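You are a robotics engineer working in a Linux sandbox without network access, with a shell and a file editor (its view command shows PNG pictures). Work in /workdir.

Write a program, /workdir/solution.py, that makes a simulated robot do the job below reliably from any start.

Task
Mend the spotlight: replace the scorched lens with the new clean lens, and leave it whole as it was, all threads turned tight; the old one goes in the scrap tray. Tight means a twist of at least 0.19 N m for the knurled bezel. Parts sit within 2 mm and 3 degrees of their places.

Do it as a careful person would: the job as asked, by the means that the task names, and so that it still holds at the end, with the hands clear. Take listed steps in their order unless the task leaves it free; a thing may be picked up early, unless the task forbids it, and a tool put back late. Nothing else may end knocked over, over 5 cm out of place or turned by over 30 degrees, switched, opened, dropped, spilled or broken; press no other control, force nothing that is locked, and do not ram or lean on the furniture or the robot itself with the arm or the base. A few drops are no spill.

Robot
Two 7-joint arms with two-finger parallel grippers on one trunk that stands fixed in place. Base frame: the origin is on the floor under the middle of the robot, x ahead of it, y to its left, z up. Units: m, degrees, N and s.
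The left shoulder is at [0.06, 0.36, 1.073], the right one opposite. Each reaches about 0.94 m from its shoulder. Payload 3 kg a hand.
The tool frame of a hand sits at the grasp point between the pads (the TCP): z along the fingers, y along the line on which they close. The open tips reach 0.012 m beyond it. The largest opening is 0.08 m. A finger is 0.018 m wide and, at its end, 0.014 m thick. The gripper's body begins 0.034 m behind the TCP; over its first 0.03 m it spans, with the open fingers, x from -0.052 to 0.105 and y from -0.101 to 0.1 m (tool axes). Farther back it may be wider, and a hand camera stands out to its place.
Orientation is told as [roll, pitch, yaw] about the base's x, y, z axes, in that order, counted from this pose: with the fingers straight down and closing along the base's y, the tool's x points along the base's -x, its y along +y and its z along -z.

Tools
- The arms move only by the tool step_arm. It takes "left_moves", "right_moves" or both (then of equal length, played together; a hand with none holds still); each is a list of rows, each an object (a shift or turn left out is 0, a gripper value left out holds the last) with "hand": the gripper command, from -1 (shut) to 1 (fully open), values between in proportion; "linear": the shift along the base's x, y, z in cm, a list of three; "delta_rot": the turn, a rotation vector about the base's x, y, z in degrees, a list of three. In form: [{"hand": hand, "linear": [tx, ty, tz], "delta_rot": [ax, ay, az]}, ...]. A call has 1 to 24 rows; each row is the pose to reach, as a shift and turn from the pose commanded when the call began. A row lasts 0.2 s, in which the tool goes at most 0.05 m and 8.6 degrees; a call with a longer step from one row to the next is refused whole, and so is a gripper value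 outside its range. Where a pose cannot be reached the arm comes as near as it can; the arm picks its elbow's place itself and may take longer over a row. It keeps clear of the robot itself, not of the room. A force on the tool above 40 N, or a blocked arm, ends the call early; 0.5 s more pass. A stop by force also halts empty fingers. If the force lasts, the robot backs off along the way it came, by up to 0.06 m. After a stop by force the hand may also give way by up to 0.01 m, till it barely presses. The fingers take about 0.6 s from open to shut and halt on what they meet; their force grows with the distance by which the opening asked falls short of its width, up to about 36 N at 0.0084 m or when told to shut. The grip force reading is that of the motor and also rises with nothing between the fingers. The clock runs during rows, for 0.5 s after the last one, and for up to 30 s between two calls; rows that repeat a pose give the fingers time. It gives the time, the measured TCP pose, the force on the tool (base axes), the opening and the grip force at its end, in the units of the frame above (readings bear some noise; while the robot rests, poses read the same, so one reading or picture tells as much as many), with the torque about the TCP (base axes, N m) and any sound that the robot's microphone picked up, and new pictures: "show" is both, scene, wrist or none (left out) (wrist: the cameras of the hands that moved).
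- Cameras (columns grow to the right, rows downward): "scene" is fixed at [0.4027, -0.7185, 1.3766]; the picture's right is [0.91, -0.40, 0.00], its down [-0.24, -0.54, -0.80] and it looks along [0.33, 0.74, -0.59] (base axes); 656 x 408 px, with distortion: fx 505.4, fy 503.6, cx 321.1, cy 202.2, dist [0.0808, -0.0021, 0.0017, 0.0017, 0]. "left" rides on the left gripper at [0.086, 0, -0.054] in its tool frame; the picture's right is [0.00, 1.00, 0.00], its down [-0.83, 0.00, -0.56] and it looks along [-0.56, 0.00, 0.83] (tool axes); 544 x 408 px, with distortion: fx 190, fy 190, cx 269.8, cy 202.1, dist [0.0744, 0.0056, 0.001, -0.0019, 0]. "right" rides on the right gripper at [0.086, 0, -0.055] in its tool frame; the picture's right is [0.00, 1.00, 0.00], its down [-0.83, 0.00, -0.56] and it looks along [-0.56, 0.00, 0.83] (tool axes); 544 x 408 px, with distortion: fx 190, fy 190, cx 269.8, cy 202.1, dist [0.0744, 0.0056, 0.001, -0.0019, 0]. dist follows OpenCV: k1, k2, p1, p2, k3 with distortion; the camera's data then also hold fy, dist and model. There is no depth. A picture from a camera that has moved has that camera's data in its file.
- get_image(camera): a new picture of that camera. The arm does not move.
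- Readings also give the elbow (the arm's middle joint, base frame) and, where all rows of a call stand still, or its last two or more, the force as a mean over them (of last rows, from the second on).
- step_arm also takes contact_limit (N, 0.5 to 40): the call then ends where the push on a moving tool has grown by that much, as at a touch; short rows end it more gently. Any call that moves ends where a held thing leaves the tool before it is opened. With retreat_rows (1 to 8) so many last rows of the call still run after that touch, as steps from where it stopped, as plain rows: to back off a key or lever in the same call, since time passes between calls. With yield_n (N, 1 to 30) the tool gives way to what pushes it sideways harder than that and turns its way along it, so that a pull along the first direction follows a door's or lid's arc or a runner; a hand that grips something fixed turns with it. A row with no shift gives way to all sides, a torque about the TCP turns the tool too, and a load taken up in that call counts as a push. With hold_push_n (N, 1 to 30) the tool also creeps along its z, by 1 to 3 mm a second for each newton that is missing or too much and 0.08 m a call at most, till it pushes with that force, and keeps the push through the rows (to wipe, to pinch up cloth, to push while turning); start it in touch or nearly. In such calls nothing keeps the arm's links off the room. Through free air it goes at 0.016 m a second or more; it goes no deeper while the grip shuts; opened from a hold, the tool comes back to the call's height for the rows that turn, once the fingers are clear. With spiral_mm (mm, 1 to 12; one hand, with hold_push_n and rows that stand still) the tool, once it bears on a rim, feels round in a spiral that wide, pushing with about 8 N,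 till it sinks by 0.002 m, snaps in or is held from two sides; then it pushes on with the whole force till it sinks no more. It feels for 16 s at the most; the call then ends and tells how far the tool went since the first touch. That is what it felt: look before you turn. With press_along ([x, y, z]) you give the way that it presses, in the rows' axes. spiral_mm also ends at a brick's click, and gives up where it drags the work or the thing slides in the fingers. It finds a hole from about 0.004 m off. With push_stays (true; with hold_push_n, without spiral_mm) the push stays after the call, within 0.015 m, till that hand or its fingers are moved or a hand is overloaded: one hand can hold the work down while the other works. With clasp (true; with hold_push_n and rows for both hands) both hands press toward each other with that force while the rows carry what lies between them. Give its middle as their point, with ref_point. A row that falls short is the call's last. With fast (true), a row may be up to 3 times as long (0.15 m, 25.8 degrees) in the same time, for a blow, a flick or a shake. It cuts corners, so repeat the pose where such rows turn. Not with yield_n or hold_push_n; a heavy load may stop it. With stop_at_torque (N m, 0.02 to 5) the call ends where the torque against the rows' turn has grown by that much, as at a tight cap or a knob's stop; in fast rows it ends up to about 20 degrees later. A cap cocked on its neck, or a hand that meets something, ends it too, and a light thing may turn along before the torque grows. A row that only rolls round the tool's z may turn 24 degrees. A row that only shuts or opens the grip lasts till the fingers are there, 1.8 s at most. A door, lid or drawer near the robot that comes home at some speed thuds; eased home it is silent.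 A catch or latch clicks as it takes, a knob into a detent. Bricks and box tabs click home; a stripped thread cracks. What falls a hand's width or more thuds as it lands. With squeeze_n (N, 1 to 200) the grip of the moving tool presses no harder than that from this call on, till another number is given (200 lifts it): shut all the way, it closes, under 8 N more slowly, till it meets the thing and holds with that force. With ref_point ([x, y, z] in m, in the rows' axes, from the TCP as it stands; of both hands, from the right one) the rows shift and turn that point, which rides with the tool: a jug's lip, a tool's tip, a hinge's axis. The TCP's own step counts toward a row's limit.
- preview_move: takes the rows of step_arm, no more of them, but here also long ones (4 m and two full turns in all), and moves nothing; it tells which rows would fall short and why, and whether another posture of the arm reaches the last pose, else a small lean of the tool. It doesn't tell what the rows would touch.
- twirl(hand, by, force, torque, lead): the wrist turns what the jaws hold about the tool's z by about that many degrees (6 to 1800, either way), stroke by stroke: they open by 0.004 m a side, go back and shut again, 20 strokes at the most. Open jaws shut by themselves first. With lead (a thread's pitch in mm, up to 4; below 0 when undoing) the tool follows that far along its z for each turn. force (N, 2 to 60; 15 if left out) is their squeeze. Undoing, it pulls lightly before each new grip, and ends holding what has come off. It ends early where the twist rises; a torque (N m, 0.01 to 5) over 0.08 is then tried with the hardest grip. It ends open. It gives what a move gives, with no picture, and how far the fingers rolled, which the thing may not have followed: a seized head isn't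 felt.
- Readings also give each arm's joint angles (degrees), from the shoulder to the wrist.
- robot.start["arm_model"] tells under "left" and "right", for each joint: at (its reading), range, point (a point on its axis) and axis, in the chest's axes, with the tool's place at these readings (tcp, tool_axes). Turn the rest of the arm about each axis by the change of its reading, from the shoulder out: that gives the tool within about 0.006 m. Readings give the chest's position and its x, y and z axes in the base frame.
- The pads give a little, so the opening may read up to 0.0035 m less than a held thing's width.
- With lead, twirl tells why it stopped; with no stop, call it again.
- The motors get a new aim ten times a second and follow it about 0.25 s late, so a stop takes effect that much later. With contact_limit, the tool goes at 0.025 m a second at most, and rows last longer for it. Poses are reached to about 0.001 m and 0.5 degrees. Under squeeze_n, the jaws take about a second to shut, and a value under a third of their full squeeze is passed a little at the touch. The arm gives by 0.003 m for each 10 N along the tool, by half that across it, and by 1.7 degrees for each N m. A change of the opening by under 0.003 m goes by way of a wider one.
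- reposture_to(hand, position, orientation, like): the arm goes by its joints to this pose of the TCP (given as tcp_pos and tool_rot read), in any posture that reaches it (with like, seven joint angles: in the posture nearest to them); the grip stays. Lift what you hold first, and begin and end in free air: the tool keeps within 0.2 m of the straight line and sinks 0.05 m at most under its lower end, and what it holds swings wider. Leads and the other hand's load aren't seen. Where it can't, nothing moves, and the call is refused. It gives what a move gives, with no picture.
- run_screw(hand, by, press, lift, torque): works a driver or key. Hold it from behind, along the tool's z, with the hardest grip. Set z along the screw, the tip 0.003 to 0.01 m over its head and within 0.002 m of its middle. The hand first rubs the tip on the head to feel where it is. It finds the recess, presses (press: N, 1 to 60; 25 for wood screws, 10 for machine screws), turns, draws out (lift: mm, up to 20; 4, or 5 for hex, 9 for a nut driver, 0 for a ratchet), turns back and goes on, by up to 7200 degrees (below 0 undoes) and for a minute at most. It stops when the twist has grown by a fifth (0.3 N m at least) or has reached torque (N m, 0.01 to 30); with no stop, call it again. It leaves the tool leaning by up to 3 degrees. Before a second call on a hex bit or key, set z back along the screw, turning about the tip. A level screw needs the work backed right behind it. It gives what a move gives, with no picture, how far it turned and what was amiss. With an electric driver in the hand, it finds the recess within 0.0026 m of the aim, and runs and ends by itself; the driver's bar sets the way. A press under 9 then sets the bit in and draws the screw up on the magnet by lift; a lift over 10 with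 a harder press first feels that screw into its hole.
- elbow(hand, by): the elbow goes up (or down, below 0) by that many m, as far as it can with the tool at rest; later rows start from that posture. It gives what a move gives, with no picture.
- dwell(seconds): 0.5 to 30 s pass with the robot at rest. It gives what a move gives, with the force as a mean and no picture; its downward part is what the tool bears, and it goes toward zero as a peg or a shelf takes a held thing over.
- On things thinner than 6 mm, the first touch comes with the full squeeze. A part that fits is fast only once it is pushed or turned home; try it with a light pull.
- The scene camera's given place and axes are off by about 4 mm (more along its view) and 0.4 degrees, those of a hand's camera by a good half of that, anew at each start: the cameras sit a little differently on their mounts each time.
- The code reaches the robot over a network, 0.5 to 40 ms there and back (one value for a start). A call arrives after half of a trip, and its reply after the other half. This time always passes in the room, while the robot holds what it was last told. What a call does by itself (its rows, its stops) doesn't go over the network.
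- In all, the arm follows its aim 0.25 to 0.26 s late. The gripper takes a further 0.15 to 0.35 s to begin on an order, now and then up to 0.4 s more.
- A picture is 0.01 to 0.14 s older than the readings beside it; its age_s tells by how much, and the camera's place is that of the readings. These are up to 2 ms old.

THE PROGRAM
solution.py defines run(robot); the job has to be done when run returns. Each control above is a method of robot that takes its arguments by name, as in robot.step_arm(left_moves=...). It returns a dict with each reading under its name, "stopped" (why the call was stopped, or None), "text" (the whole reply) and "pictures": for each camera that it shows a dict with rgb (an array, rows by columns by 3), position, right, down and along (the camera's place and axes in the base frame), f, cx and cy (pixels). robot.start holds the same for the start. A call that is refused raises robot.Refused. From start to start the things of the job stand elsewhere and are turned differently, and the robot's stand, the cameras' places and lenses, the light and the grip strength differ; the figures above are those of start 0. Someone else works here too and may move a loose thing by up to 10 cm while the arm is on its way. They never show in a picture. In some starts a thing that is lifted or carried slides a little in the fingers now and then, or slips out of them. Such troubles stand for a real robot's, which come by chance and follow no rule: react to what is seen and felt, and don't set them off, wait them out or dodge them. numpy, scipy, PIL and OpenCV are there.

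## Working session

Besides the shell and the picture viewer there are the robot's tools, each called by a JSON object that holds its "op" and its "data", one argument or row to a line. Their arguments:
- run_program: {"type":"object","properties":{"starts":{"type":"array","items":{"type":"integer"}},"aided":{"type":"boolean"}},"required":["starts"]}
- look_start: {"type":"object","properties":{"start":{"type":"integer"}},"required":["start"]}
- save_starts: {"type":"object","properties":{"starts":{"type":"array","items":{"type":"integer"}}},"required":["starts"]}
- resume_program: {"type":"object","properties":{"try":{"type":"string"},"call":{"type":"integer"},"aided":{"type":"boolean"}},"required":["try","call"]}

Start 0 reads:
t: 0.0
left_tcp_pos: [0.5493, 0.1165, 1.122]
left_tool_rot: [0.0, 0.0, 0.0]
left_contact_force: [0.4, -0.6, 0.8]
left_moment: [-0.01, 0.03, 0.03]
left_gripper_width: 0.0799
left_finger_force: 0.3
left_joint angles: [21.1, -2.1, 5.3, 113.4, 0.2, 68.7, 26.3]
left_elbow: [0.1231, 0.3289, 1.3915]
right_tcp_pos: [0.4845, -0.2571, 1.0322]
right_tool_rot: [0.0, 0.0, 0.0]
right_contact_force: [0.0, 0.1, -0.5]
right_moment: [-0.01, -0.02, -0.03]
right_gripper_width: 0.0799
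right_finger_force: 0.0
right_joint angles: [5.8, -16.5, 7.6, 142.5, 2.7, 53.8, 11.5]
right_elbow: [0.0481, -0.3533, 1.3987]
chest position: [-0.0001, 0.0001, 1.073]
chest axes: [[1.0, 0.0, 0.0], [0.0, 1.0, 0.0], [0.0, 0.0, 1.0]]
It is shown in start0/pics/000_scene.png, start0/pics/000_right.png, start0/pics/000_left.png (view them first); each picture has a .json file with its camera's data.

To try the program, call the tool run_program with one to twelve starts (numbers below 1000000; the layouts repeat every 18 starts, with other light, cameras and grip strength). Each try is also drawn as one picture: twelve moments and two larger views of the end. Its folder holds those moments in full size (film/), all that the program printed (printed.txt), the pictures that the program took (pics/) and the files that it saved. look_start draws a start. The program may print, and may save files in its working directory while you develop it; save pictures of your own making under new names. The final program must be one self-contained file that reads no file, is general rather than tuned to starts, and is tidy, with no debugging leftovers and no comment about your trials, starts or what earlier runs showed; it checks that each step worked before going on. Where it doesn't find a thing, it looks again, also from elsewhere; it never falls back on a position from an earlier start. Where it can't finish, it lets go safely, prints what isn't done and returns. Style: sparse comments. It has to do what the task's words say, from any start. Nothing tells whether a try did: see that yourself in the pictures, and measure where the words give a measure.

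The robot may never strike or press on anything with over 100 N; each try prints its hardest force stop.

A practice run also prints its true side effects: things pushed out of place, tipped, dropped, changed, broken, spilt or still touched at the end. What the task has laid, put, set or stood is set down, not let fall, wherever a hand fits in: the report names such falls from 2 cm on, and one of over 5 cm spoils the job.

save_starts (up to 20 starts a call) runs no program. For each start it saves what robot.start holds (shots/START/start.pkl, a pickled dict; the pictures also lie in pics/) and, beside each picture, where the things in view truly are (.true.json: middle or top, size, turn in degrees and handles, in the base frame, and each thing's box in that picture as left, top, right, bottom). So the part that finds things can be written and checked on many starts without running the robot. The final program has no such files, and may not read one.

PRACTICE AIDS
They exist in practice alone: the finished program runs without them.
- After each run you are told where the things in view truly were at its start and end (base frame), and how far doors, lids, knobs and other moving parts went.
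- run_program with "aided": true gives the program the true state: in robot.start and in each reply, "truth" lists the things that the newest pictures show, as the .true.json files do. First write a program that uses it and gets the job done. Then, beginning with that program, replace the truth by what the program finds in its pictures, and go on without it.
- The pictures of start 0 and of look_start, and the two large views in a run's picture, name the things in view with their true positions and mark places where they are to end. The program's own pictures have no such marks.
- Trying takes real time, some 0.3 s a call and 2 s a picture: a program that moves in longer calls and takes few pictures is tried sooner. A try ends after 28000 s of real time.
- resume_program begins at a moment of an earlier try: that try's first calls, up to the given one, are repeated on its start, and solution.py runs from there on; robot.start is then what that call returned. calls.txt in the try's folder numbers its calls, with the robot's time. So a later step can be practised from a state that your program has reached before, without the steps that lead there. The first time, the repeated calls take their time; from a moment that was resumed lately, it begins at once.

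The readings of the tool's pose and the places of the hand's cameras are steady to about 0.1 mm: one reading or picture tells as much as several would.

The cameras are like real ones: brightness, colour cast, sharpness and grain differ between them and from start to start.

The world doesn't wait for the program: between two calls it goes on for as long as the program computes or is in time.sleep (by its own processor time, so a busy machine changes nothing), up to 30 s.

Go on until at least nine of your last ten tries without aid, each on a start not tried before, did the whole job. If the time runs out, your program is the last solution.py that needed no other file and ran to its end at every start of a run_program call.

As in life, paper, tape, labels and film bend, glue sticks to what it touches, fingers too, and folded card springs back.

```bash
cd /workdir; ls -laR . | head -50; for f in start0/pics/*.json; do echo $f; cat $f; echo; done; nproc; free -g; python3 -c "import cv2, scipy, numpy; print(cv2.__version__, scipy.__version__, numpy.__version__)"
```

```text
.:
total 16
drwxr-xr-x  4 agent agent 4096 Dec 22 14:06 .
drwxr-xr-x 22 root  root  4096 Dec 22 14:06 ..
drwxr-xr-x  2 agent agent 4096 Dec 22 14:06 pics
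drwxr-xr-x  3 agent agent 4096 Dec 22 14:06 start0

./pics:
total 8
drwxr-xr-x 2 agent agent 4096 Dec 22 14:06 .
drwxr-xr-x 4 agent agent 4096 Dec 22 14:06 ..

./start0:
total 12
drwxr-xr-x 3 agent agent 4096 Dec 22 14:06 .
drwxr-xr-x 4 agent agent 4096 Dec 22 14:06 ..
drwxr-xr-x 2 agent agent 4096 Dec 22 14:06 pics

./start0/pics:
total 924
drwxr-xr-x 2 agent agent   4096 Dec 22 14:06 .
drwxr-xr-x 3 agent agent   4096 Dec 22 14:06 ..
-rw-r--r-- 1 agent agent    273 Jan  1  1970 000_left.json
-rw-r--r-- 1 agent agent 291589 Jan  1  1970 000_left.png
-rw-r--r-- 1 agent agent    273 Jan  1  1970 000_right.json
-rw-r--r-- 1 agent agent 278268 Jan  1  1970 000_right.png
-rw-r--r-- 1 agent agent    275 Jan  1  1970 000_scene.json
-rw-r--r-- 1 agent agent 348536 Jan  1  1970 000_scene.png
start0/pics/000_left.json
{"position": [0.4637, 0.1161, 1.1767], "right": [-0.0007, 1.0, -0.0004], "down": [0.8273, 0.0008, 0.5616], "along": [0.5616, 0.0001, -0.8273], "f": 190.0, "cx": 269.8, "cy": 202.1, "fy": 190.0, "dist": [0.0744, 0.0056, 0.001, -0.0019, 0], "model": "radial", "age_s": 0.027}
start0/pics/000_right.json
{"position": [0.3988, -0.257, 1.0871], "right": [-0.0003, 1.0, -0.0006], "down": [0.8272, 0.0006, 0.5618], "along": [0.5618, -0.0004, -0.8272], "f": 190.0, "cx": 269.8, "cy": 202.1, "fy": 190.0, "dist": [0.0744, 0.0056, 0.001, -0.0019, 0], "model": "radial", "age_s": 0.02}
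start0/pics/000_scene.json
{"position": [0.4027, -0.7185, 1.3766], "right": [0.9147, -0.4042, 0.0], "down": [-0.24, -0.5432, -0.8046], "along": [0.3252, 0.7359, -0.5939], "f": 505.4, "cx": 321.1, "cy": 202.2, "fy": 503.6, "dist": [0.0808, -0.0021, 0.0017, 0.0017, 0], "model": "radial", "age_s": 0.056}
2
               total        used        free      shared  buff/cache   available
Mem:               3           0           3           0           0           3
Swap:              0           0           0
4.12.0 1.16.1 2.3.5
```

View /workdir/start0/pics/000_scene.png

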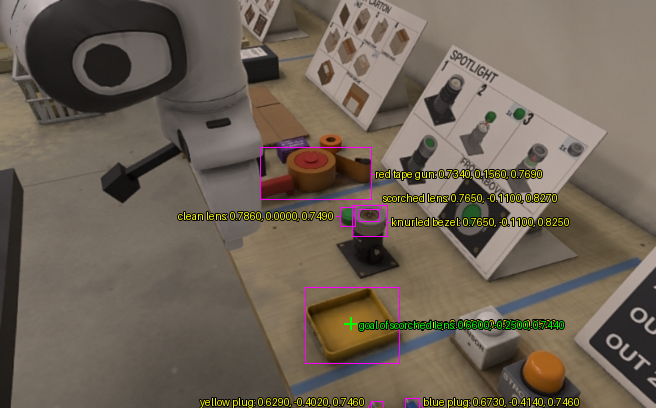

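View /workdir/start0/pics/000_right.png

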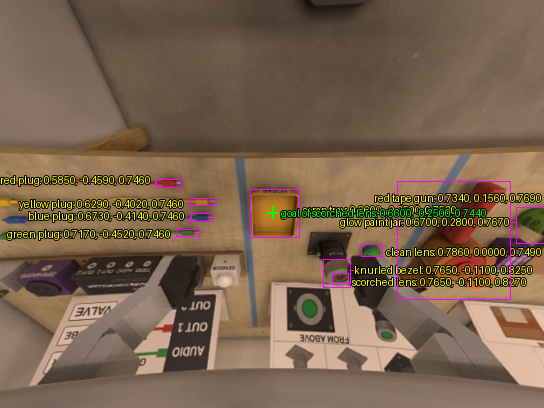

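View /workdir/start0/pics/000_left.png

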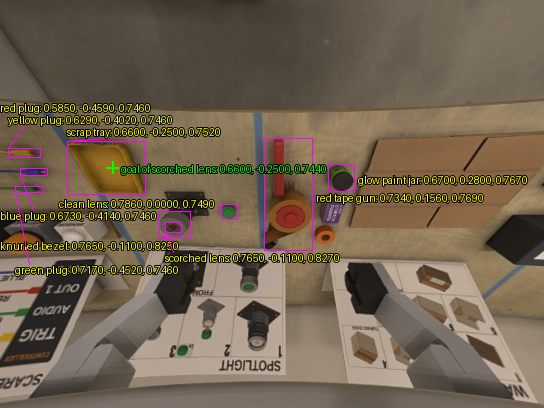

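{"op": "save_starts", "data": {
  "starts": [0,1,2,3,4,5,6,7,8,9,10,11,12,13,14,15,16,17]
}}

```text
shots/0: start.pkl, pics/000_scene.true.json, pics/000_right.true.json, pics/000_left.true.json
shots/1: start.pkl, pics/000_scene.true.json, pics/000_right.true.json, pics/000_left.true.json
shots/2: start.pkl, pics/000_scene.true.json, pics/000_right.true.json, pics/000_left.true.json
shots/3: start.pkl, pics/000_scene.true.json, pics/000_right.true.json, pics/000_left.true.json
shots/4: start.pkl, pics/000_scene.true.json, pics/000_right.true.json, pics/000_left.true.json
shots/5: start.pkl, pics/000_scene.true.json, pics/000_right.true.json, pics/000_left.true.json
shots/6: start.pkl, pics/000_scene.true.json, pics/000_right.true.json, pics/000_left.true.json
shots/7: start.pkl, pics/000_scene.true.json, pics/000_right.true.json, pics/000_left.true.json
shots/8: start.pkl, pics/000_scene.true.json, pics/000_right.true.json, pics/000_left.true.json
shots/9: start.pkl, pics/000_scene.true.json, pics/000_right.true.json, pics/000_left.true.json
shots/10: start.pkl, pics/000_scene.true.json, pics/000_right.true.json, pics/000_left.true.json
shots/11: start.pkl, pics/000_scene.true.json, pics/000_right.true.json, pics/000_left.true.json
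shots/12: start.pkl, pics/000_scene.true.json, pics/000_right.true.json, pics/000_left.true.json
shots/13: start.pkl, pics/000_scene.true.json, pics/000_right.true.json, pics/000_left.true.json
shots/14: start.pkl, pics/000_scene.true.json, pics/000_right.true.json, pics/000_left.true.json
shots/15: start.pkl, pics/000_scene.true.json, pics/000_right.true.json, pics/000_left.true.json
shots/16: start.pkl, pics/000_scene.true.json, pics/000_right.true.json, pics/000_left.true.json
shots/17: start.pkl, pics/000_scene.true.json, pics/000_right.true.json, pics/000_left.true.json
```

```bash
cd /workdir; ls -R shots | head -30; ls pics | head; cat shots/0/*.true.json shots/0/pics/*.true.json 2>/dev/null | head -150
```

```text
shots:
0
1
10
11
12
13
14
15
16
17
2
3
4
5
6
7
8
9

shots/0:
pics
start.pkl

shots/0/pics:
000_left.json
000_left.png
000_left.true.json
000_right.json
000_right.png
{"time_s": 0.0, "things": [{"name": "clean lens", "centre": [0.786, 0.0, 0.749], "size": [0.042, 0.042, 0.018], "yaw": 145.0, "tilt": 0, "foot_top_z": [0.74, 0.758], "box": [221, 204, 237, 219]}, {"name": "knurled bezel", "centre": [0.765, -0.11, 0.825], "size": [0.059, 0.059, 0.025], "yaw": -90.0, "tilt": 0, "foot_top_z": [0.812, 0.837], "box": [159, 211, 190, 237]}, {"name": "scorched lens", "centre": [0.765, -0.11, 0.827], "size": [0.042, 0.042, 0.018], "yaw": -90.0, "tilt": 0, "foot_top_z": [0.818, 0.836], "box": [165, 222, 181, 232]}, {"name": "scrap", "top": [0.66, -0.25, 0.744], "size": [0.094, 0.114], "yaw": -91.0}, {"name": "scrap tray", "centre": [0.66, -0.25, 0.752], "size": [0.1, 0.12, 0.024], "yaw": -91.0, "tilt": 0, "foot_top_z": [0.74, 0.764], "box": [67, 141, 145, 194]}, {"name": "yellow plug", "centre": [0.629, -0.402, 0.746], "size": [0.013, 0.013, 0.05], "yaw": -90.0, "tilt":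 90, "foot_top_z": [0.74, 0.753], "box": [8, 148, 40, 157]}, {"name": "red plug", "centre": [0.585, -0.459, 0.746], "size": [0.013, 0.013, 0.046], "yaw": -90.0, "tilt": 90, "foot_top_z": [0.74, 0.753], "box": [-27, 125, -16, 133]}, {"name": "blue plug", "centre": [0.673, -0.414, 0.746], "size": [0.013, 0.013, 0.046], "yaw": -90.0, "tilt": 90, "foot_top_z": [0.74, 0.753], "box": [20, 168, 47, 175]}, {"name": "glow paint jar", "centre": [0.67, 0.28, 0.767], "size": [0.045, 0.045, 0.054], "yaw": -90.0, "tilt": 0, "foot_top_z": [0.74, 0.794], "box": [328, 164, 354, 191]}, {"name": "red tape gun", "centre": [0.734, 0.156, 0.769], "size": [0.307, 0.125, 0.058], "yaw": 2.0, "tilt": 0, "foot_top_z": [0.74, 0.798], "handles": [[0.641, 0.135, 0.769]], "box": [264, 138, 312, 250]}, {"name": "green plug", "centre": [0.717, -0.452, 0.746], "size": [0.013, 0.013, 0.05], "yaw": -90.0, "tilt": 90, "foot_top_z": [0.74, 0.753], "box": [15, 186, 43, 192]}]}{"time_s": 0.0, "things": [{"name": "clean lens", "centre": [0.786, 0.0, 0.749], "size": [0.042, 0.042, 0.018], "yaw": 145.0, "tilt": 0, "foot_top_z": [0.74, 0.758], "box": [361, 244, 382, 256]}, {"name": "knurled bezel", "centre": [0.765, -0.11, 0.825], "size": [0.059, 0.059, 0.025], "yaw": -90.0, "tilt": 0, "foot_top_z": [0.812, 0.837], "box": [323, 259, 350, 287]}, {"name": "scorched lens", "centre": [0.765, -0.11, 0.827], "size": [0.042, 0.042, 0.018], "yaw": -90.0, "tilt": 0, "foot_top_z": [0.818, 0.836], "box": [332, 273, 348, 282]}, {"name": "scrap", "top": [0.66, -0.25, 0.744], "size": [0.094, 0.114], "yaw": -91.0}, {"name": "scrap tray", "centre": [0.66, -0.25, 0.752], "size": [0.1, 0.12, 0.024], "yaw": -91.0, "tilt": 0, "foot_top_z": [0.74, 0.764], "box": [250, 189, 299, 237]}, {"name": "yellow plug", "centre": [0.629, -0.402,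 0.746], "size": [0.013, 0.013, 0.05], "yaw": -90.0, "tilt": 90, "foot_top_z": [0.74, 0.753], "box": [190, 198, 215, 205]}, {"name": "red plug", "centre": [0.585, -0.459, 0.746], "size": [0.013, 0.013, 0.046], "yaw": -90.0, "tilt": 90, "foot_top_z": [0.74, 0.753], "box": [156, 179, 181, 187]}, {"name": "blue plug", "centre": [0.673, -0.414, 0.746], "size": [0.013, 0.013, 0.046], "yaw": -90.0, "tilt": 90, "foot_top_z": [0.74, 0.753], "box": [191, 213, 212, 221]}, {"name": "glow paint jar", "centre": [0.67, 0.28, 0.767], "size": [0.045, 0.045, 0.054], "yaw": -90.0, "tilt": 0, "foot_top_z": [0.74, 0.794], "box": [516, 207, 561, 243]}, {"name": "red tape gun", "centre": [0.734, 0.156, 0.769], "size": [0.307, 0.125, 0.058], "yaw": 2.0, "tilt": 0, "foot_top_z": [0.74, 0.798], "handles": [[0.641, 0.135, 0.769]], "box": [397, 181, 510, 299]}, {"name": "green plug", "centre": [0.717, -0.452, 0.746], "size": [0.013, 0.013, 0.05], "yaw": -90.0, "tilt": 90, "foot_top_z": [0.74, 0.753], "box": [177, 229, 199, 236]}]}{"time_s": 0.0, "things": [{"name": "clean lens", "centre": [0.786, 0.0, 0.749], "size": [0.042, 0.042, 0.018], "yaw": 145.0, "tilt": 0, "foot_top_z": [0.74, 0.758], "box": [340, 207, 355, 226]}, {"name": "knurled bezel", "centre": [0.765, -0.11, 0.825], "size": [0.059, 0.059, 0.025], "yaw": -90.0, "tilt": 0, "foot_top_z": [0.812, 0.837], "box": [352, 205, 387, 236]}, {"name": "scorched lens", "centre": [0.765, -0.11, 0.827], "size": [0.042, 0.042, 0.018], "yaw": -90.0, "tilt": 0, "foot_top_z": [0.818, 0.836], "box": [359, 209, 379, 221]}, {"name": "scrap", "top": [0.66, -0.25, 0.744], "size": [0.094, 0.114], "yaw": -91.0}, {"name": "scrap tray", "centre": [0.66, -0.25, 0.752], "size": [0.1, 0.12, 0.024], "yaw": -91.0, "tilt": 0, "foot_top_z": [0.74, 0.764], "box": [305,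 287, 399, 363]}, {"name": "yellow plug", "centre": [0.629, -0.402, 0.746], "size": [0.013, 0.013, 0.05], "yaw": -90.0, "tilt": 90, "foot_top_z": [0.74, 0.753], "box": [371, 401, 383, 409]}, {"name": "red plug", "centre": [0.585, -0.459, 0.746], "size": [0.013, 0.013, 0.046], "yaw": -90.0, "tilt": 90, "foot_top_z": [0.74, 0.753]}, {"name": "blue plug", "centre": [0.673, -0.414, 0.746], "size": [0.013, 0.013, 0.046], "yaw": -90.0, "tilt": 90, "foot_top_z": [0.74, 0.753], "box": [405, 398, 419, 409]}, {"name": "glow paint jar", "centre": [0.67, 0.28, 0.767], "size": [0.045, 0.045, 0.054], "yaw": -90.0, "tilt": 0, "foot_top_z": [0.74, 0.794]}, {"name": "red tape gun", "centre": [0.734, 0.156, 0.769], "size": [0.307, 0.125, 0.058], "yaw": 2.0, "tilt": 0, "foot_top_z": [0.74, 0.798], "handles": [[0.641, 0.135, 0.769]], "box": [260, 147, 371, 199]}, {"name": "green plug", "centre": [0.717, -0.452, 0.746], "size": [0.013, 0.013, 0.05], "yaw": -90.0, "tilt": 90, "foot_top_z": [0.74, 0.753]}]}
```

```bash
cd /workdir; cat > dump.py <<'E'
import json,pickle,glob,sys
for s in range(18):
    d={}
    for f in glob.glob(f'shots/{s}/pics/*.true.json'):
        for t in json.load(open(f))['things']: d[t['name']]=t
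    st=pickle.load(open(f'shots/{s}/start.pkl','rb'))
    print('==',s, st['left_tcp_pos'],st['right_tcp_pos'],st['pictures']['scene']['position'], st['chest position'] if 'chest position' in st else '')
    for n,t in d.items():
        if any(k in n for k in ('lens','bezel','scrap tray','spot')): print('   ',n,t.get('centre'),t['size'],t['yaw'],t.get('tilt'),t.get('foot_top_z'))
    print('    others:',[n for n in d if not any(k in n for k in ('lens','bezel','scrap','spot'))])
st=pickle.load(open('shots/0/start.pkl','rb'))
for k,v in st.items():
    if k=='pictures':
        for c,p in v.items(): print(c,{a:(b if a!='rgb' else b.shape) for a,b in p.items()})
    else: print(k,repr(v))
E
python3 dump.py
```

```text
== 0 [0.5493, 0.1165, 1.122] [0.4845, -0.2571, 1.0322] [ 0.4027 -0.7185  1.3766] [-0.0001, 0.0001, 1.073]
    clean lens [0.786, 0.0, 0.749] [0.042, 0.042, 0.018] 145.0 0 [0.74, 0.758]
    knurled bezel [0.765, -0.11, 0.825] [0.059, 0.059, 0.025] -90.0 0 [0.812, 0.837]
    scorched lens [0.765, -0.11, 0.827] [0.042, 0.042, 0.018] -90.0 0 [0.818, 0.836]
    scrap tray [0.66, -0.25, 0.752] [0.1, 0.12, 0.024] -91.0 0 [0.74, 0.764]
    others: ['yellow plug', 'red plug', 'blue plug', 'glow paint jar', 'red tape gun', 'green plug']
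== 1 [0.4062, 0.0588, 1.0476] [0.466, -0.2849, 1.1207] [ 0.6549 -0.8452  1.4154] [-0.0002, 0.0001, 1.0731]
    clean lens [0.701, -0.041, 0.749] [0.042, 0.042, 0.018] 137.0 0 [0.74, 0.758]
    knurled bezel [0.815, -0.11, 0.825] [0.059, 0.059, 0.025] -90.0 0 [0.812, 0.837]
    scorched lens [0.815, -0.11, 0.827] [0.042, 0.042, 0.018] -90.0 0 [0.818, 0.836]
    others: ['red plug', 'yellow plug']
== 2 [0.5423, 0.2253, 1.0293] [0.5824, -0.2402, 1.1061] [ 0.5709 -0.6379  1.3689] [0.0, -0.0001, 1.0729]
    clean lens [0.699, -0.059, 0.749] [0.042, 0.042, 0.018] 51.0 0 [0.74, 0.758]
    knurled bezel [0.765, 0.09, 0.825] [0.059, 0.059, 0.025] -90.0 0 [0.812, 0.837]
    scorched lens [0.765, 0.09, 0.827] [0.042, 0.042, 0.018] -90.0 0 [0.818, 0.836]
    scrap tray [0.64, 0.078, 0.752] [0.1, 0.12, 0.024] -167.0 0 [0.74, 0.764]
    others: ['red plug', 'red tape gun', 'yellow plug', 'blue plug', 'green plug', 'glow paint jar', 'cobweb pack']
== 3 [0.646, 0.2155, 1.0623] [0.5087, -0.2422, 1.0142] [0.6892 0.6674 1.3947] [0.0, 0.0002, 1.0728]
    clean lens [0.668, 0.138, 0.749] [0.042, 0.042, 0.018] 85.0 0 [0.74, 0.758]
    knurled bezel [0.765, -0.01, 0.825] [0.059, 0.059, 0.025] -90.0 0 [0.812, 0.837]
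    scorched lens [0.765, -0.01, 0.827] [0.042, 0.042, 0.018] -90.0 0 [0.818, 0.836]
    scrap tray [0.669, -0.17, 0.752] [0.1, 0.12, 0.024] -70.0 0 [0.74, 0.764]
    others: ['yellow plug', 'red plug', 'red tape gun', 'blue plug', 'glow paint jar', 'green plug', 'cobweb pack', 'marking tape roll', 'wall kit carton right bottom flap', 'wall kit carton right wall']
== 4 [0.6313, 0.2143, 1.0403] [0.5317, -0.2399, 1.1008] [ 0.5366 -0.0824  1.7283] [-0.0001, -0.0001, 1.073]
    clean lens [0.878, 0.083, 0.749] [0.042, 0.042, 0.018] -73.0 0 [0.74, 0.758]
    knurled bezel [0.765, -0.01, 0.825] [0.059, 0.059, 0.025] -90.0 0 [0.812, 0.837]
    scorched lens [0.765, -0.01, 0.827] [0.042, 0.042, 0.018] -90.0 0 [0.818, 0.836]
    scrap tray [0.691, -0.176, 0.752] [0.1, 0.12, 0.024] -96.0 0 [0.74, 0.764]
    others: ['red tape gun', 'glow paint jar', 'cobweb pack', 'yellow plug', 'red plug', 'blue plug', 'marking tape roll', 'green plug', 'wall kit carton right bottom flap', 'wall kit carton right wall', 'wall kit carton back bottom flap']
== 5 [0.5198, 0.2072, 1.032] [0.5795, -0.2207, 1.0503] [0.5315 0.4883 1.614 ] [0.0002, -0.0, 1.073]
    clean lens [0.819, -0.035, 0.749] [0.042, 0.042, 0.018] 7.0 0 [0.74, 0.758]
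    knurled bezel [0.765, 0.09, 0.825] [0.059, 0.059, 0.025] -90.0 0 [0.812, 0.837]
    scorched lens [0.765, 0.09, 0.827] [0.042, 0.042, 0.018] -90.0 0 [0.818, 0.836]
    scrap tray [0.633, 0.095, 0.752] [0.1, 0.12, 0.024] 27.0 0 [0.74, 0.764]
    others: ['red plug', 'yellow plug', 'blue plug', 'green plug', 'red tape gun', 'glow paint jar']
== 6 [0.5737, 0.1597, 1.1164] [0.4931, -0.2079, 1.0236] [0.4532 0.5914 1.4035] [0.0001, 0.0001, 1.0731]
    clean lens [0.735, -0.131, 0.749] [0.042, 0.042, 0.018] -161.0 0 [0.74, 0.758]
    knurled bezel [0.765, -0.01, 0.825] [0.059, 0.059, 0.025] -90.0 0 [0.812, 0.837]
    scorched lens [0.765, -0.01, 0.827] [0.042, 0.042, 0.018] -90.0 0 [0.818, 0.836]
    scrap tray [0.669, 0.058, 0.752] [0.1, 0.12, 0.024] 158.0 0 [0.74, 0.764]
    others: ['yellow plug', 'red plug', 'blue plug', 'green plug', 'red tape gun', 'glow paint jar']
== 7 [0.5175, 0.2322, 1.0861] [0.5362, -0.1611, 1.043] [0.4853 0.5911 1.484 ] [-0.0001, -0.0001, 1.073]
    clean lens [0.662, 0.055, 0.749] [0.042, 0.042, 0.018] 75.0 0 [0.74, 0.758]
    knurled bezel [0.765, 0.09, 0.825] [0.059, 0.059, 0.025] -90.0 0 [0.812, 0.837]
    scorched lens [0.765, 0.09, 0.827] [0.042, 0.042, 0.018] -90.0 0 [0.818, 0.836]
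    scrap tray [0.707, -0.058, 0.752] [0.1, 0.12, 0.024] -92.0 0 [0.74, 0.764]
    others: ['yellow plug', 'red plug', 'blue plug', 'green plug', 'red tape gun', 'glow paint jar']
== 8 [0.6176, 0.2027, 1.1092] [0.4779, -0.1889, 1.0355] [ 0.3858 -0.5568  1.4145] [0.0001, -0.0002, 1.073]
    clean lens [0.712, 0.087, 0.749] [0.042, 0.042, 0.018] -4.0 0 [0.74, 0.758]
    knurled bezel [0.765, -0.01, 0.825] [0.059, 0.059, 0.025] -90.0 0 [0.812, 0.837]
    scorched lens [0.765, -0.01, 0.827] [0.042, 0.042, 0.018] -90.0 0 [0.818, 0.836]
    scrap tray [0.653, -0.132, 0.752] [0.1, 0.12, 0.024] -86.0 0 [0.74, 0.764]
    others: ['yellow plug', 'red plug', 'blue plug', 'red tape gun', 'glow paint jar', 'green plug', 'cobweb pack']
== 9 [0.6584, 0.1623, 1.1035] [0.5102, -0.3574, 1.0448] [0.4963 0.6011 1.3311] [-0.0001, 0.0001, 1.0731]
    clean lens [0.583, -0.069, 0.749] [0.042, 0.042, 0.018] 173.0 0 [0.74, 0.758]
    knurled bezel [0.765, -0.11, 0.825] [0.059, 0.059, 0.025] -90.0 0 [0.812, 0.837]
    scorched lens [0.765, -0.11, 0.827] [0.042, 0.042, 0.018] -90.0 0 [0.818, 0.836]
    scrap tray [0.625, -0.186, 0.752] [0.1, 0.12, 0.024] -76.0 0 [0.74, 0.764]
    others: ['red plug', 'yellow plug', 'blue plug', 'red tape gun', 'glow paint jar', 'green plug', 'cobweb pack', 'marking tape roll', 'wall kit carton right bottom flap', 'wall kit carton right wall']
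== 10 [0.4917, 0.2079, 1.0915] [0.6014, -0.1819, 1.0482] [0.5766 0.5189 1.5717] [0.0002, 0.0, 1.073]
    clean lens [0.775, 0.097, 0.749] [0.042, 0.042, 0.018] 23.0 0 [0.74, 0.758]
    knurled bezel [0.765, -0.01, 0.825] [0.059, 0.059, 0.025] -90.0 0 [0.812, 0.837]
    scorched lens [0.765, -0.01, 0.827] [0.042, 0.042, 0.018] -90.0 0 [0.818, 0.836]
    scrap tray [0.639, 0.035, 0.752] [0.1, 0.12, 0.024] -166.0 0 [0.74, 0.764]
    others: ['yellow plug', 'blue plug', 'red plug', 'green plug', 'glow paint jar', 'red tape gun']
== 11 [0.4755, 0.3032, 1.0841] [0.6259, -0.1457, 1.0237] [0.4746 0.523  1.576 ] [-0.0, 0.0001, 1.0733]
    clean lens [0.633, 0.155, 0.749] [0.042, 0.042, 0.018] -176.0 0 [0.74, 0.758]
    knurled bezel [0.765, 0.09, 0.825] [0.059, 0.059, 0.025] -90.0 0 [0.812, 0.837]
    scorched lens [0.765, 0.09, 0.827] [0.042, 0.042, 0.018] -90.0 0 [0.818, 0.836]
    scrap tray [0.64, 0.0, 0.752] [0.1, 0.12, 0.024] -104.0 0 [0.74, 0.764]
    others: ['yellow plug', 'blue plug', 'red plug', 'green plug', 'glow paint jar', 'red tape gun']
== 12 [0.5811, 0.3098, 1.0621] [0.6102, -0.1997, 1.0489] [0.5538 0.6158 1.5883] [-0.0001, -0.0001, 1.0729]
    clean lens [0.803, 0.22, 0.749] [0.042, 0.042, 0.018] -17.0 0 [0.74, 0.758]
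    knurled bezel [0.765, 0.09, 0.825] [0.059, 0.059, 0.025] -90.0 0 [0.812, 0.837]
    scorched lens [0.765, 0.09, 0.827] [0.042, 0.042, 0.018] -90.0 0 [0.818, 0.836]
    scrap tray [0.651, -0.044, 0.752] [0.1, 0.12, 0.024] -81.0 0 [0.74, 0.764]
    others: ['yellow plug', 'red plug', 'blue plug', 'green plug', 'red tape gun', 'glow paint jar', 'cobweb pack', 'wall kit carton right bottom flap']
== 13 [0.4567, 0.2679, 1.1048] [0.6003, -0.2002, 1.0967] [0.4043 0.5099 1.5563] [-0.0001, -0.0, 1.073]
    clean lens [0.754, 0.23, 0.749] [0.042, 0.042, 0.018] 88.0 0 [0.74, 0.758]
    knurled bezel [0.815, 0.09, 0.825] [0.059, 0.059, 0.025] -90.0 0 [0.812, 0.837]
    scorched lens [0.815, 0.09, 0.827] [0.042, 0.042, 0.018] -90.0 0 [0.818, 0.836]
    scrap tray [0.723, -0.058, 0.752] [0.1, 0.12, 0.024] -84.0 0 [0.74, 0.764]
    others: ['red plug', 'yellow plug', 'blue plug', 'green plug']
== 14 [0.5656, 0.225, 1.0746] [0.5531, -0.2355, 1.0836] [ 0.5929 -0.4919  1.6002] [0.0, -0.0, 1.0728]
    clean lens [0.676, 0.088, 0.749] [0.042, 0.042, 0.018] 172.0 0 [0.74, 0.758]
    knurled bezel [0.765, -0.01, 0.825] [0.059, 0.059, 0.025] -90.0 0 [0.812, 0.837]
    scorched lens [0.765, -0.01, 0.827] [0.042, 0.042, 0.018] -90.0 0 [0.818, 0.836]
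    scrap tray [0.635, -0.12, 0.752] [0.1, 0.12, 0.024] -51.0 0 [0.74, 0.764]
    others: ['yellow plug', 'glow paint jar', 'red plug', 'red tape gun', 'blue plug', 'green plug', 'cobweb pack', 'wall kit carton right bottom flap']
== 15 [0.5664, 0.2263, 1.0794] [0.6048, -0.2547, 1.0185] [0.5475 0.5864 1.3935] [-0.0002, 0.0, 1.073]
    clean lens [0.78, 0.11, 0.749] [0.042, 0.042, 0.018] -83.0 0 [0.74, 0.758]
    knurled bezel [0.765, -0.01, 0.825] [0.059, 0.059, 0.025] -90.0 0 [0.812, 0.837]
    scorched lens [0.765, -0.01, 0.827] [0.042, 0.042, 0.018] -90.0 0 [0.818, 0.836]
    scrap tray [0.816, -0.16, 0.752] [0.1, 0.12, 0.024] -102.0 0 [0.74, 0.764]
    others: ['yellow plug', 'blue plug', 'red plug', 'green plug', 'glow paint jar', 'red tape gun', 'cobweb pack']
== 16 [0.5846, 0.3495, 1.12] [0.6513, -0.2535, 1.066] [0.4406 0.0517 1.7271] [0.0001, 0.0001, 1.073]
    clean lens [0.66, 0.147, 0.749] [0.042, 0.042, 0.018] -68.0 0 [0.74, 0.758]
    knurled bezel [0.765, 0.04, 0.825] [0.059, 0.059, 0.025] -90.0 0 [0.812, 0.837]
    scorched lens [0.765, 0.04, 0.827] [0.042, 0.042, 0.018] -90.0 0 [0.818, 0.836]
    scrap tray [0.773, -0.096, 0.752] [0.1, 0.12, 0.024] -67.0 0 [0.74, 0.764]
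    others: ['yellow plug', 'blue plug', 'green plug', 'red plug', 'glow paint jar', 'red tape gun', 'cobweb pack', 'wall kit carton right bottom flap', 'wall kit carton back bottom flap']
== 17 [0.5502, 0.1297, 1.0796] [0.4596, -0.2727, 1.0725] [ 0.4964 -0.6616  1.496 ] [0.0001, 0.0, 1.0728]
    clean lens [0.645, 0.035, 0.749] [0.042, 0.042, 0.018] 33.0 0 [0.74, 0.758]
    knurled bezel [0.815, -0.11, 0.825] [0.059, 0.059, 0.025] -90.0 0 [0.812, 0.837]
    scorched lens [0.815, -0.11, 0.827] [0.042, 0.042, 0.018] -90.0 0 [0.818, 0.836]
    others: ['glow paint jar', 'red tape gun', 'yellow plug', 'red plug', 'blue plug', 'cobweb pack']
stopped None
text 't: 0.0\nleft_tcp_pos: [0.5493, 0.1165, 1.122]\nleft_tool_rot: [0.0, 0.0, 0.0]\nleft_contact_force: [0.4, -0.6, 0.8]\nleft_moment: [-0.01, 0.03, 0.03]\nleft_gripper_width: 0.0799\nleft_finger_force: 0.3\nleft_joint angles: [21.1, -2.1, 5.3, 113.4, 0.2, 68.7, 26.3]\nleft_elbow: [0.1231, 0.3289, 1.3915]\nright_tcp_pos: [0.4845, -0.2571, 1.0322]\nright_tool_rot: [0.0, 0.0, 0.0]\nright_contact_force: [0.0, 0.1, -0.5]\nright_moment: [-0.01, -0.02, -0.03]\nright_gripper_width: 0.0799\nright_finger_force: 0.0\nright_joint angles: [5.8, -16.5, 7.6, 142.5, 2.7, 53.8, 11.5]\nright_elbow: [0.0481, -0.3533, 1.3987]\nchest position: [-0.0001, 0.0001, 1.073]\nchest axes: [[1.0, 0.0, 0.0], [0.0, 1.0, 0.0], [0.0, 0.0, 1.0]]'
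t 0.0
left_tcp_pos [0.5493, 0.1165, 1.122]
left_tool_rot [0.0, 0.0, 0.0]
left_contact_force [0.4, -0.6, 0.8]
left_moment [-0.01, 0.03, 0.03]
left_gripper_width 0.0799
left_finger_force 0.3
left_joint angles [21.1, -2.1, 5.3, 113.4, 0.2, 68.7, 26.3]
left_elbow [0.1231, 0.3289, 1.3915]
right_tcp_pos [0.4845, -0.2571, 1.0322]
right_tool_rot [0.0, 0.0, 0.0]
right_contact_force [0.0, 0.1, -0.5]
right_moment [-0.01, -0.02, -0.03]
right_gripper_width 0.0799
right_finger_force 0.0
right_joint angles [5.8, -16.5, 7.6, 142.5, 2.7, 53.8, 11.5]
right_elbow [0.0481, -0.3533, 1.3987]
chest position [-0.0001, 0.0001, 1.073]
chest axes [[1.0, 0.0, 0.0], [0.0, 1.0, 0.0], [0.0, 0.0, 1.0]]
scene {'position': array([ 0.4027, -0.7185,  1.3766]), 'right': array([ 0.9147, -0.4042,  0.    ]), 'down': array([-0.24  , -0.5432, -0.8046]), 'along': array([ 0.3252,  0.7359, -0.5939]), 'f': 505.4, 'cx': 321.1, 'cy': 202.2, 'fy': 503.6, 'dist': array([ 0.0808, -0.0021,  0.0017,  0.0017,  0.    ]), 'model': 'radial', 'age_s': 0.056, 'rgb': (408, 656, 3)}
right {'position': array([ 0.3988, -0.257 ,  1.0871]), 'right': array([-3.e-04,  1.e+00, -6.e-04]), 'down': array([8.272e-01, 6.000e-04, 5.618e-01]), 'along': array([ 5.618e-01, -4.000e-04, -8.272e-01]), 'f': 190.0, 'cx': 269.8, 'cy': 202.1, 'fy': 190.0, 'dist': array([ 0.0744,  0.0056,  0.001 , -0.0019,  0.    ]), 'model': 'radial', 'age_s': 0.02, 'rgb': (408, 544, 3)}
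left {'position': array([0.4637, 0.1161, 1.1767]), 'right': array([-7.e-04,  1.e+00, -4.e-04]), 'down': array([8.273e-01, 8.000e-04, 5.616e-01]), 'along': array([ 5.616e-01,  1.000e-04, -8.273e-01]), 'f': 190.0, 'cx': 269.8, 'cy': 202.1, 'fy': 190.0, 'dist': array([ 0.0744,  0.0056,  0.001 , -0.0019,  0.    ]), 'model': 'radial', 'age_s': 0.027, 'rgb': (408, 544, 3)}
arm_model {'left': {'at': [21.1, -2.09, 5.28, 113.43, 0.2, 68.66, 26.3], 'range': [[-164.0, 164.0], [-99.0, 99.0], [-164.0, 164.0], [6.0, 174.0], [-164.0, 164.0], [-33.0, 179.0], [-209.0, 119.0]], 'point': [[0.06, 0.36, 0.0], [0.06, 0.36, 0.0], [0.0492, 0.3642, 0.3158], [0.1231, 0.3275, 0.3188], [0.4705, 0.1555, 0.2559], [0.4705, 0.1555, 0.2559], [0.5494, 0.1165, 0.1489]], 'axis': [[0.0, 0.0, -1.0], [0.36, 0.933, 0.0], [0.0341, -0.0131, -0.9993], [0.4443, 0.8959, 0.0034], [-0.835, 0.4127, 0.3639], [0.4431, 0.8965, 0.0001], [0.0, 0.0, 1.0]], 'slides': [False, False, False, False, False, False, False], 'tcp': [0.5494, 0.1165, 0.0489], 'tool_axes': [[-1.0, 0.0, 0.0], [0.0, 1.0, 0.0], [0.0, 0.0, -1.0]]}, 'right': {'at': [5.84, -16.48, 7.58, 142.54, 2.66, 53.83, 11.54], 'range': [[-164.0, 164.0], [-99.0, 99.0], [-164.0, 164.0], [6.0, 174.0], [-164.0, 164.0], [-33.0, 179.0], [-209.0, 119.0]], 'point': [[0.06, -0.36, 0.0], [0.06, -0.36, 0.0], [-0.0292, -0.3691, 0.303], [0.0477, -0.3503, 0.3262], [0.3983, -0.2748, 0.1661], [0.3983, -0.2748, 0.1661], [0.4846, -0.2572, 0.0591]], 'axis': [[0.0, 0.0, 1.0], [-0.1017, 0.9948, 0.0], [-0.2822, -0.0288, 0.9589], [-0.2266, 0.9733, -0.0374], [0.791, 0.1615, -0.5902], [-0.2, 0.9798, 0.0001], [0.0, 0.0001, -1.0]], 'slides': [False, False, False, False, False, False, False], 'tcp': [0.4846, -0.2572, -0.0409], 'tool_axes': [[-1.0, 0.0, 0.0], [0.0, 1.0, 0.0001], [0.0, 0.0001, -1.0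]]}}
```

```bash
cd /workdir; mkdir -p tmp; python3 -c "
from PIL import Image
for k in range(3):
    im=Image.new('RGB',(656*2,408*3))
    for i in range(6):
        im.paste(Image.open(f'shots/{k*6+i}/pics/000_scene.png'),((i%2)*656,(i//2)*408))
    im.save(f'tmp/scenes{k}.png')
"
```

```text
(no output)
```

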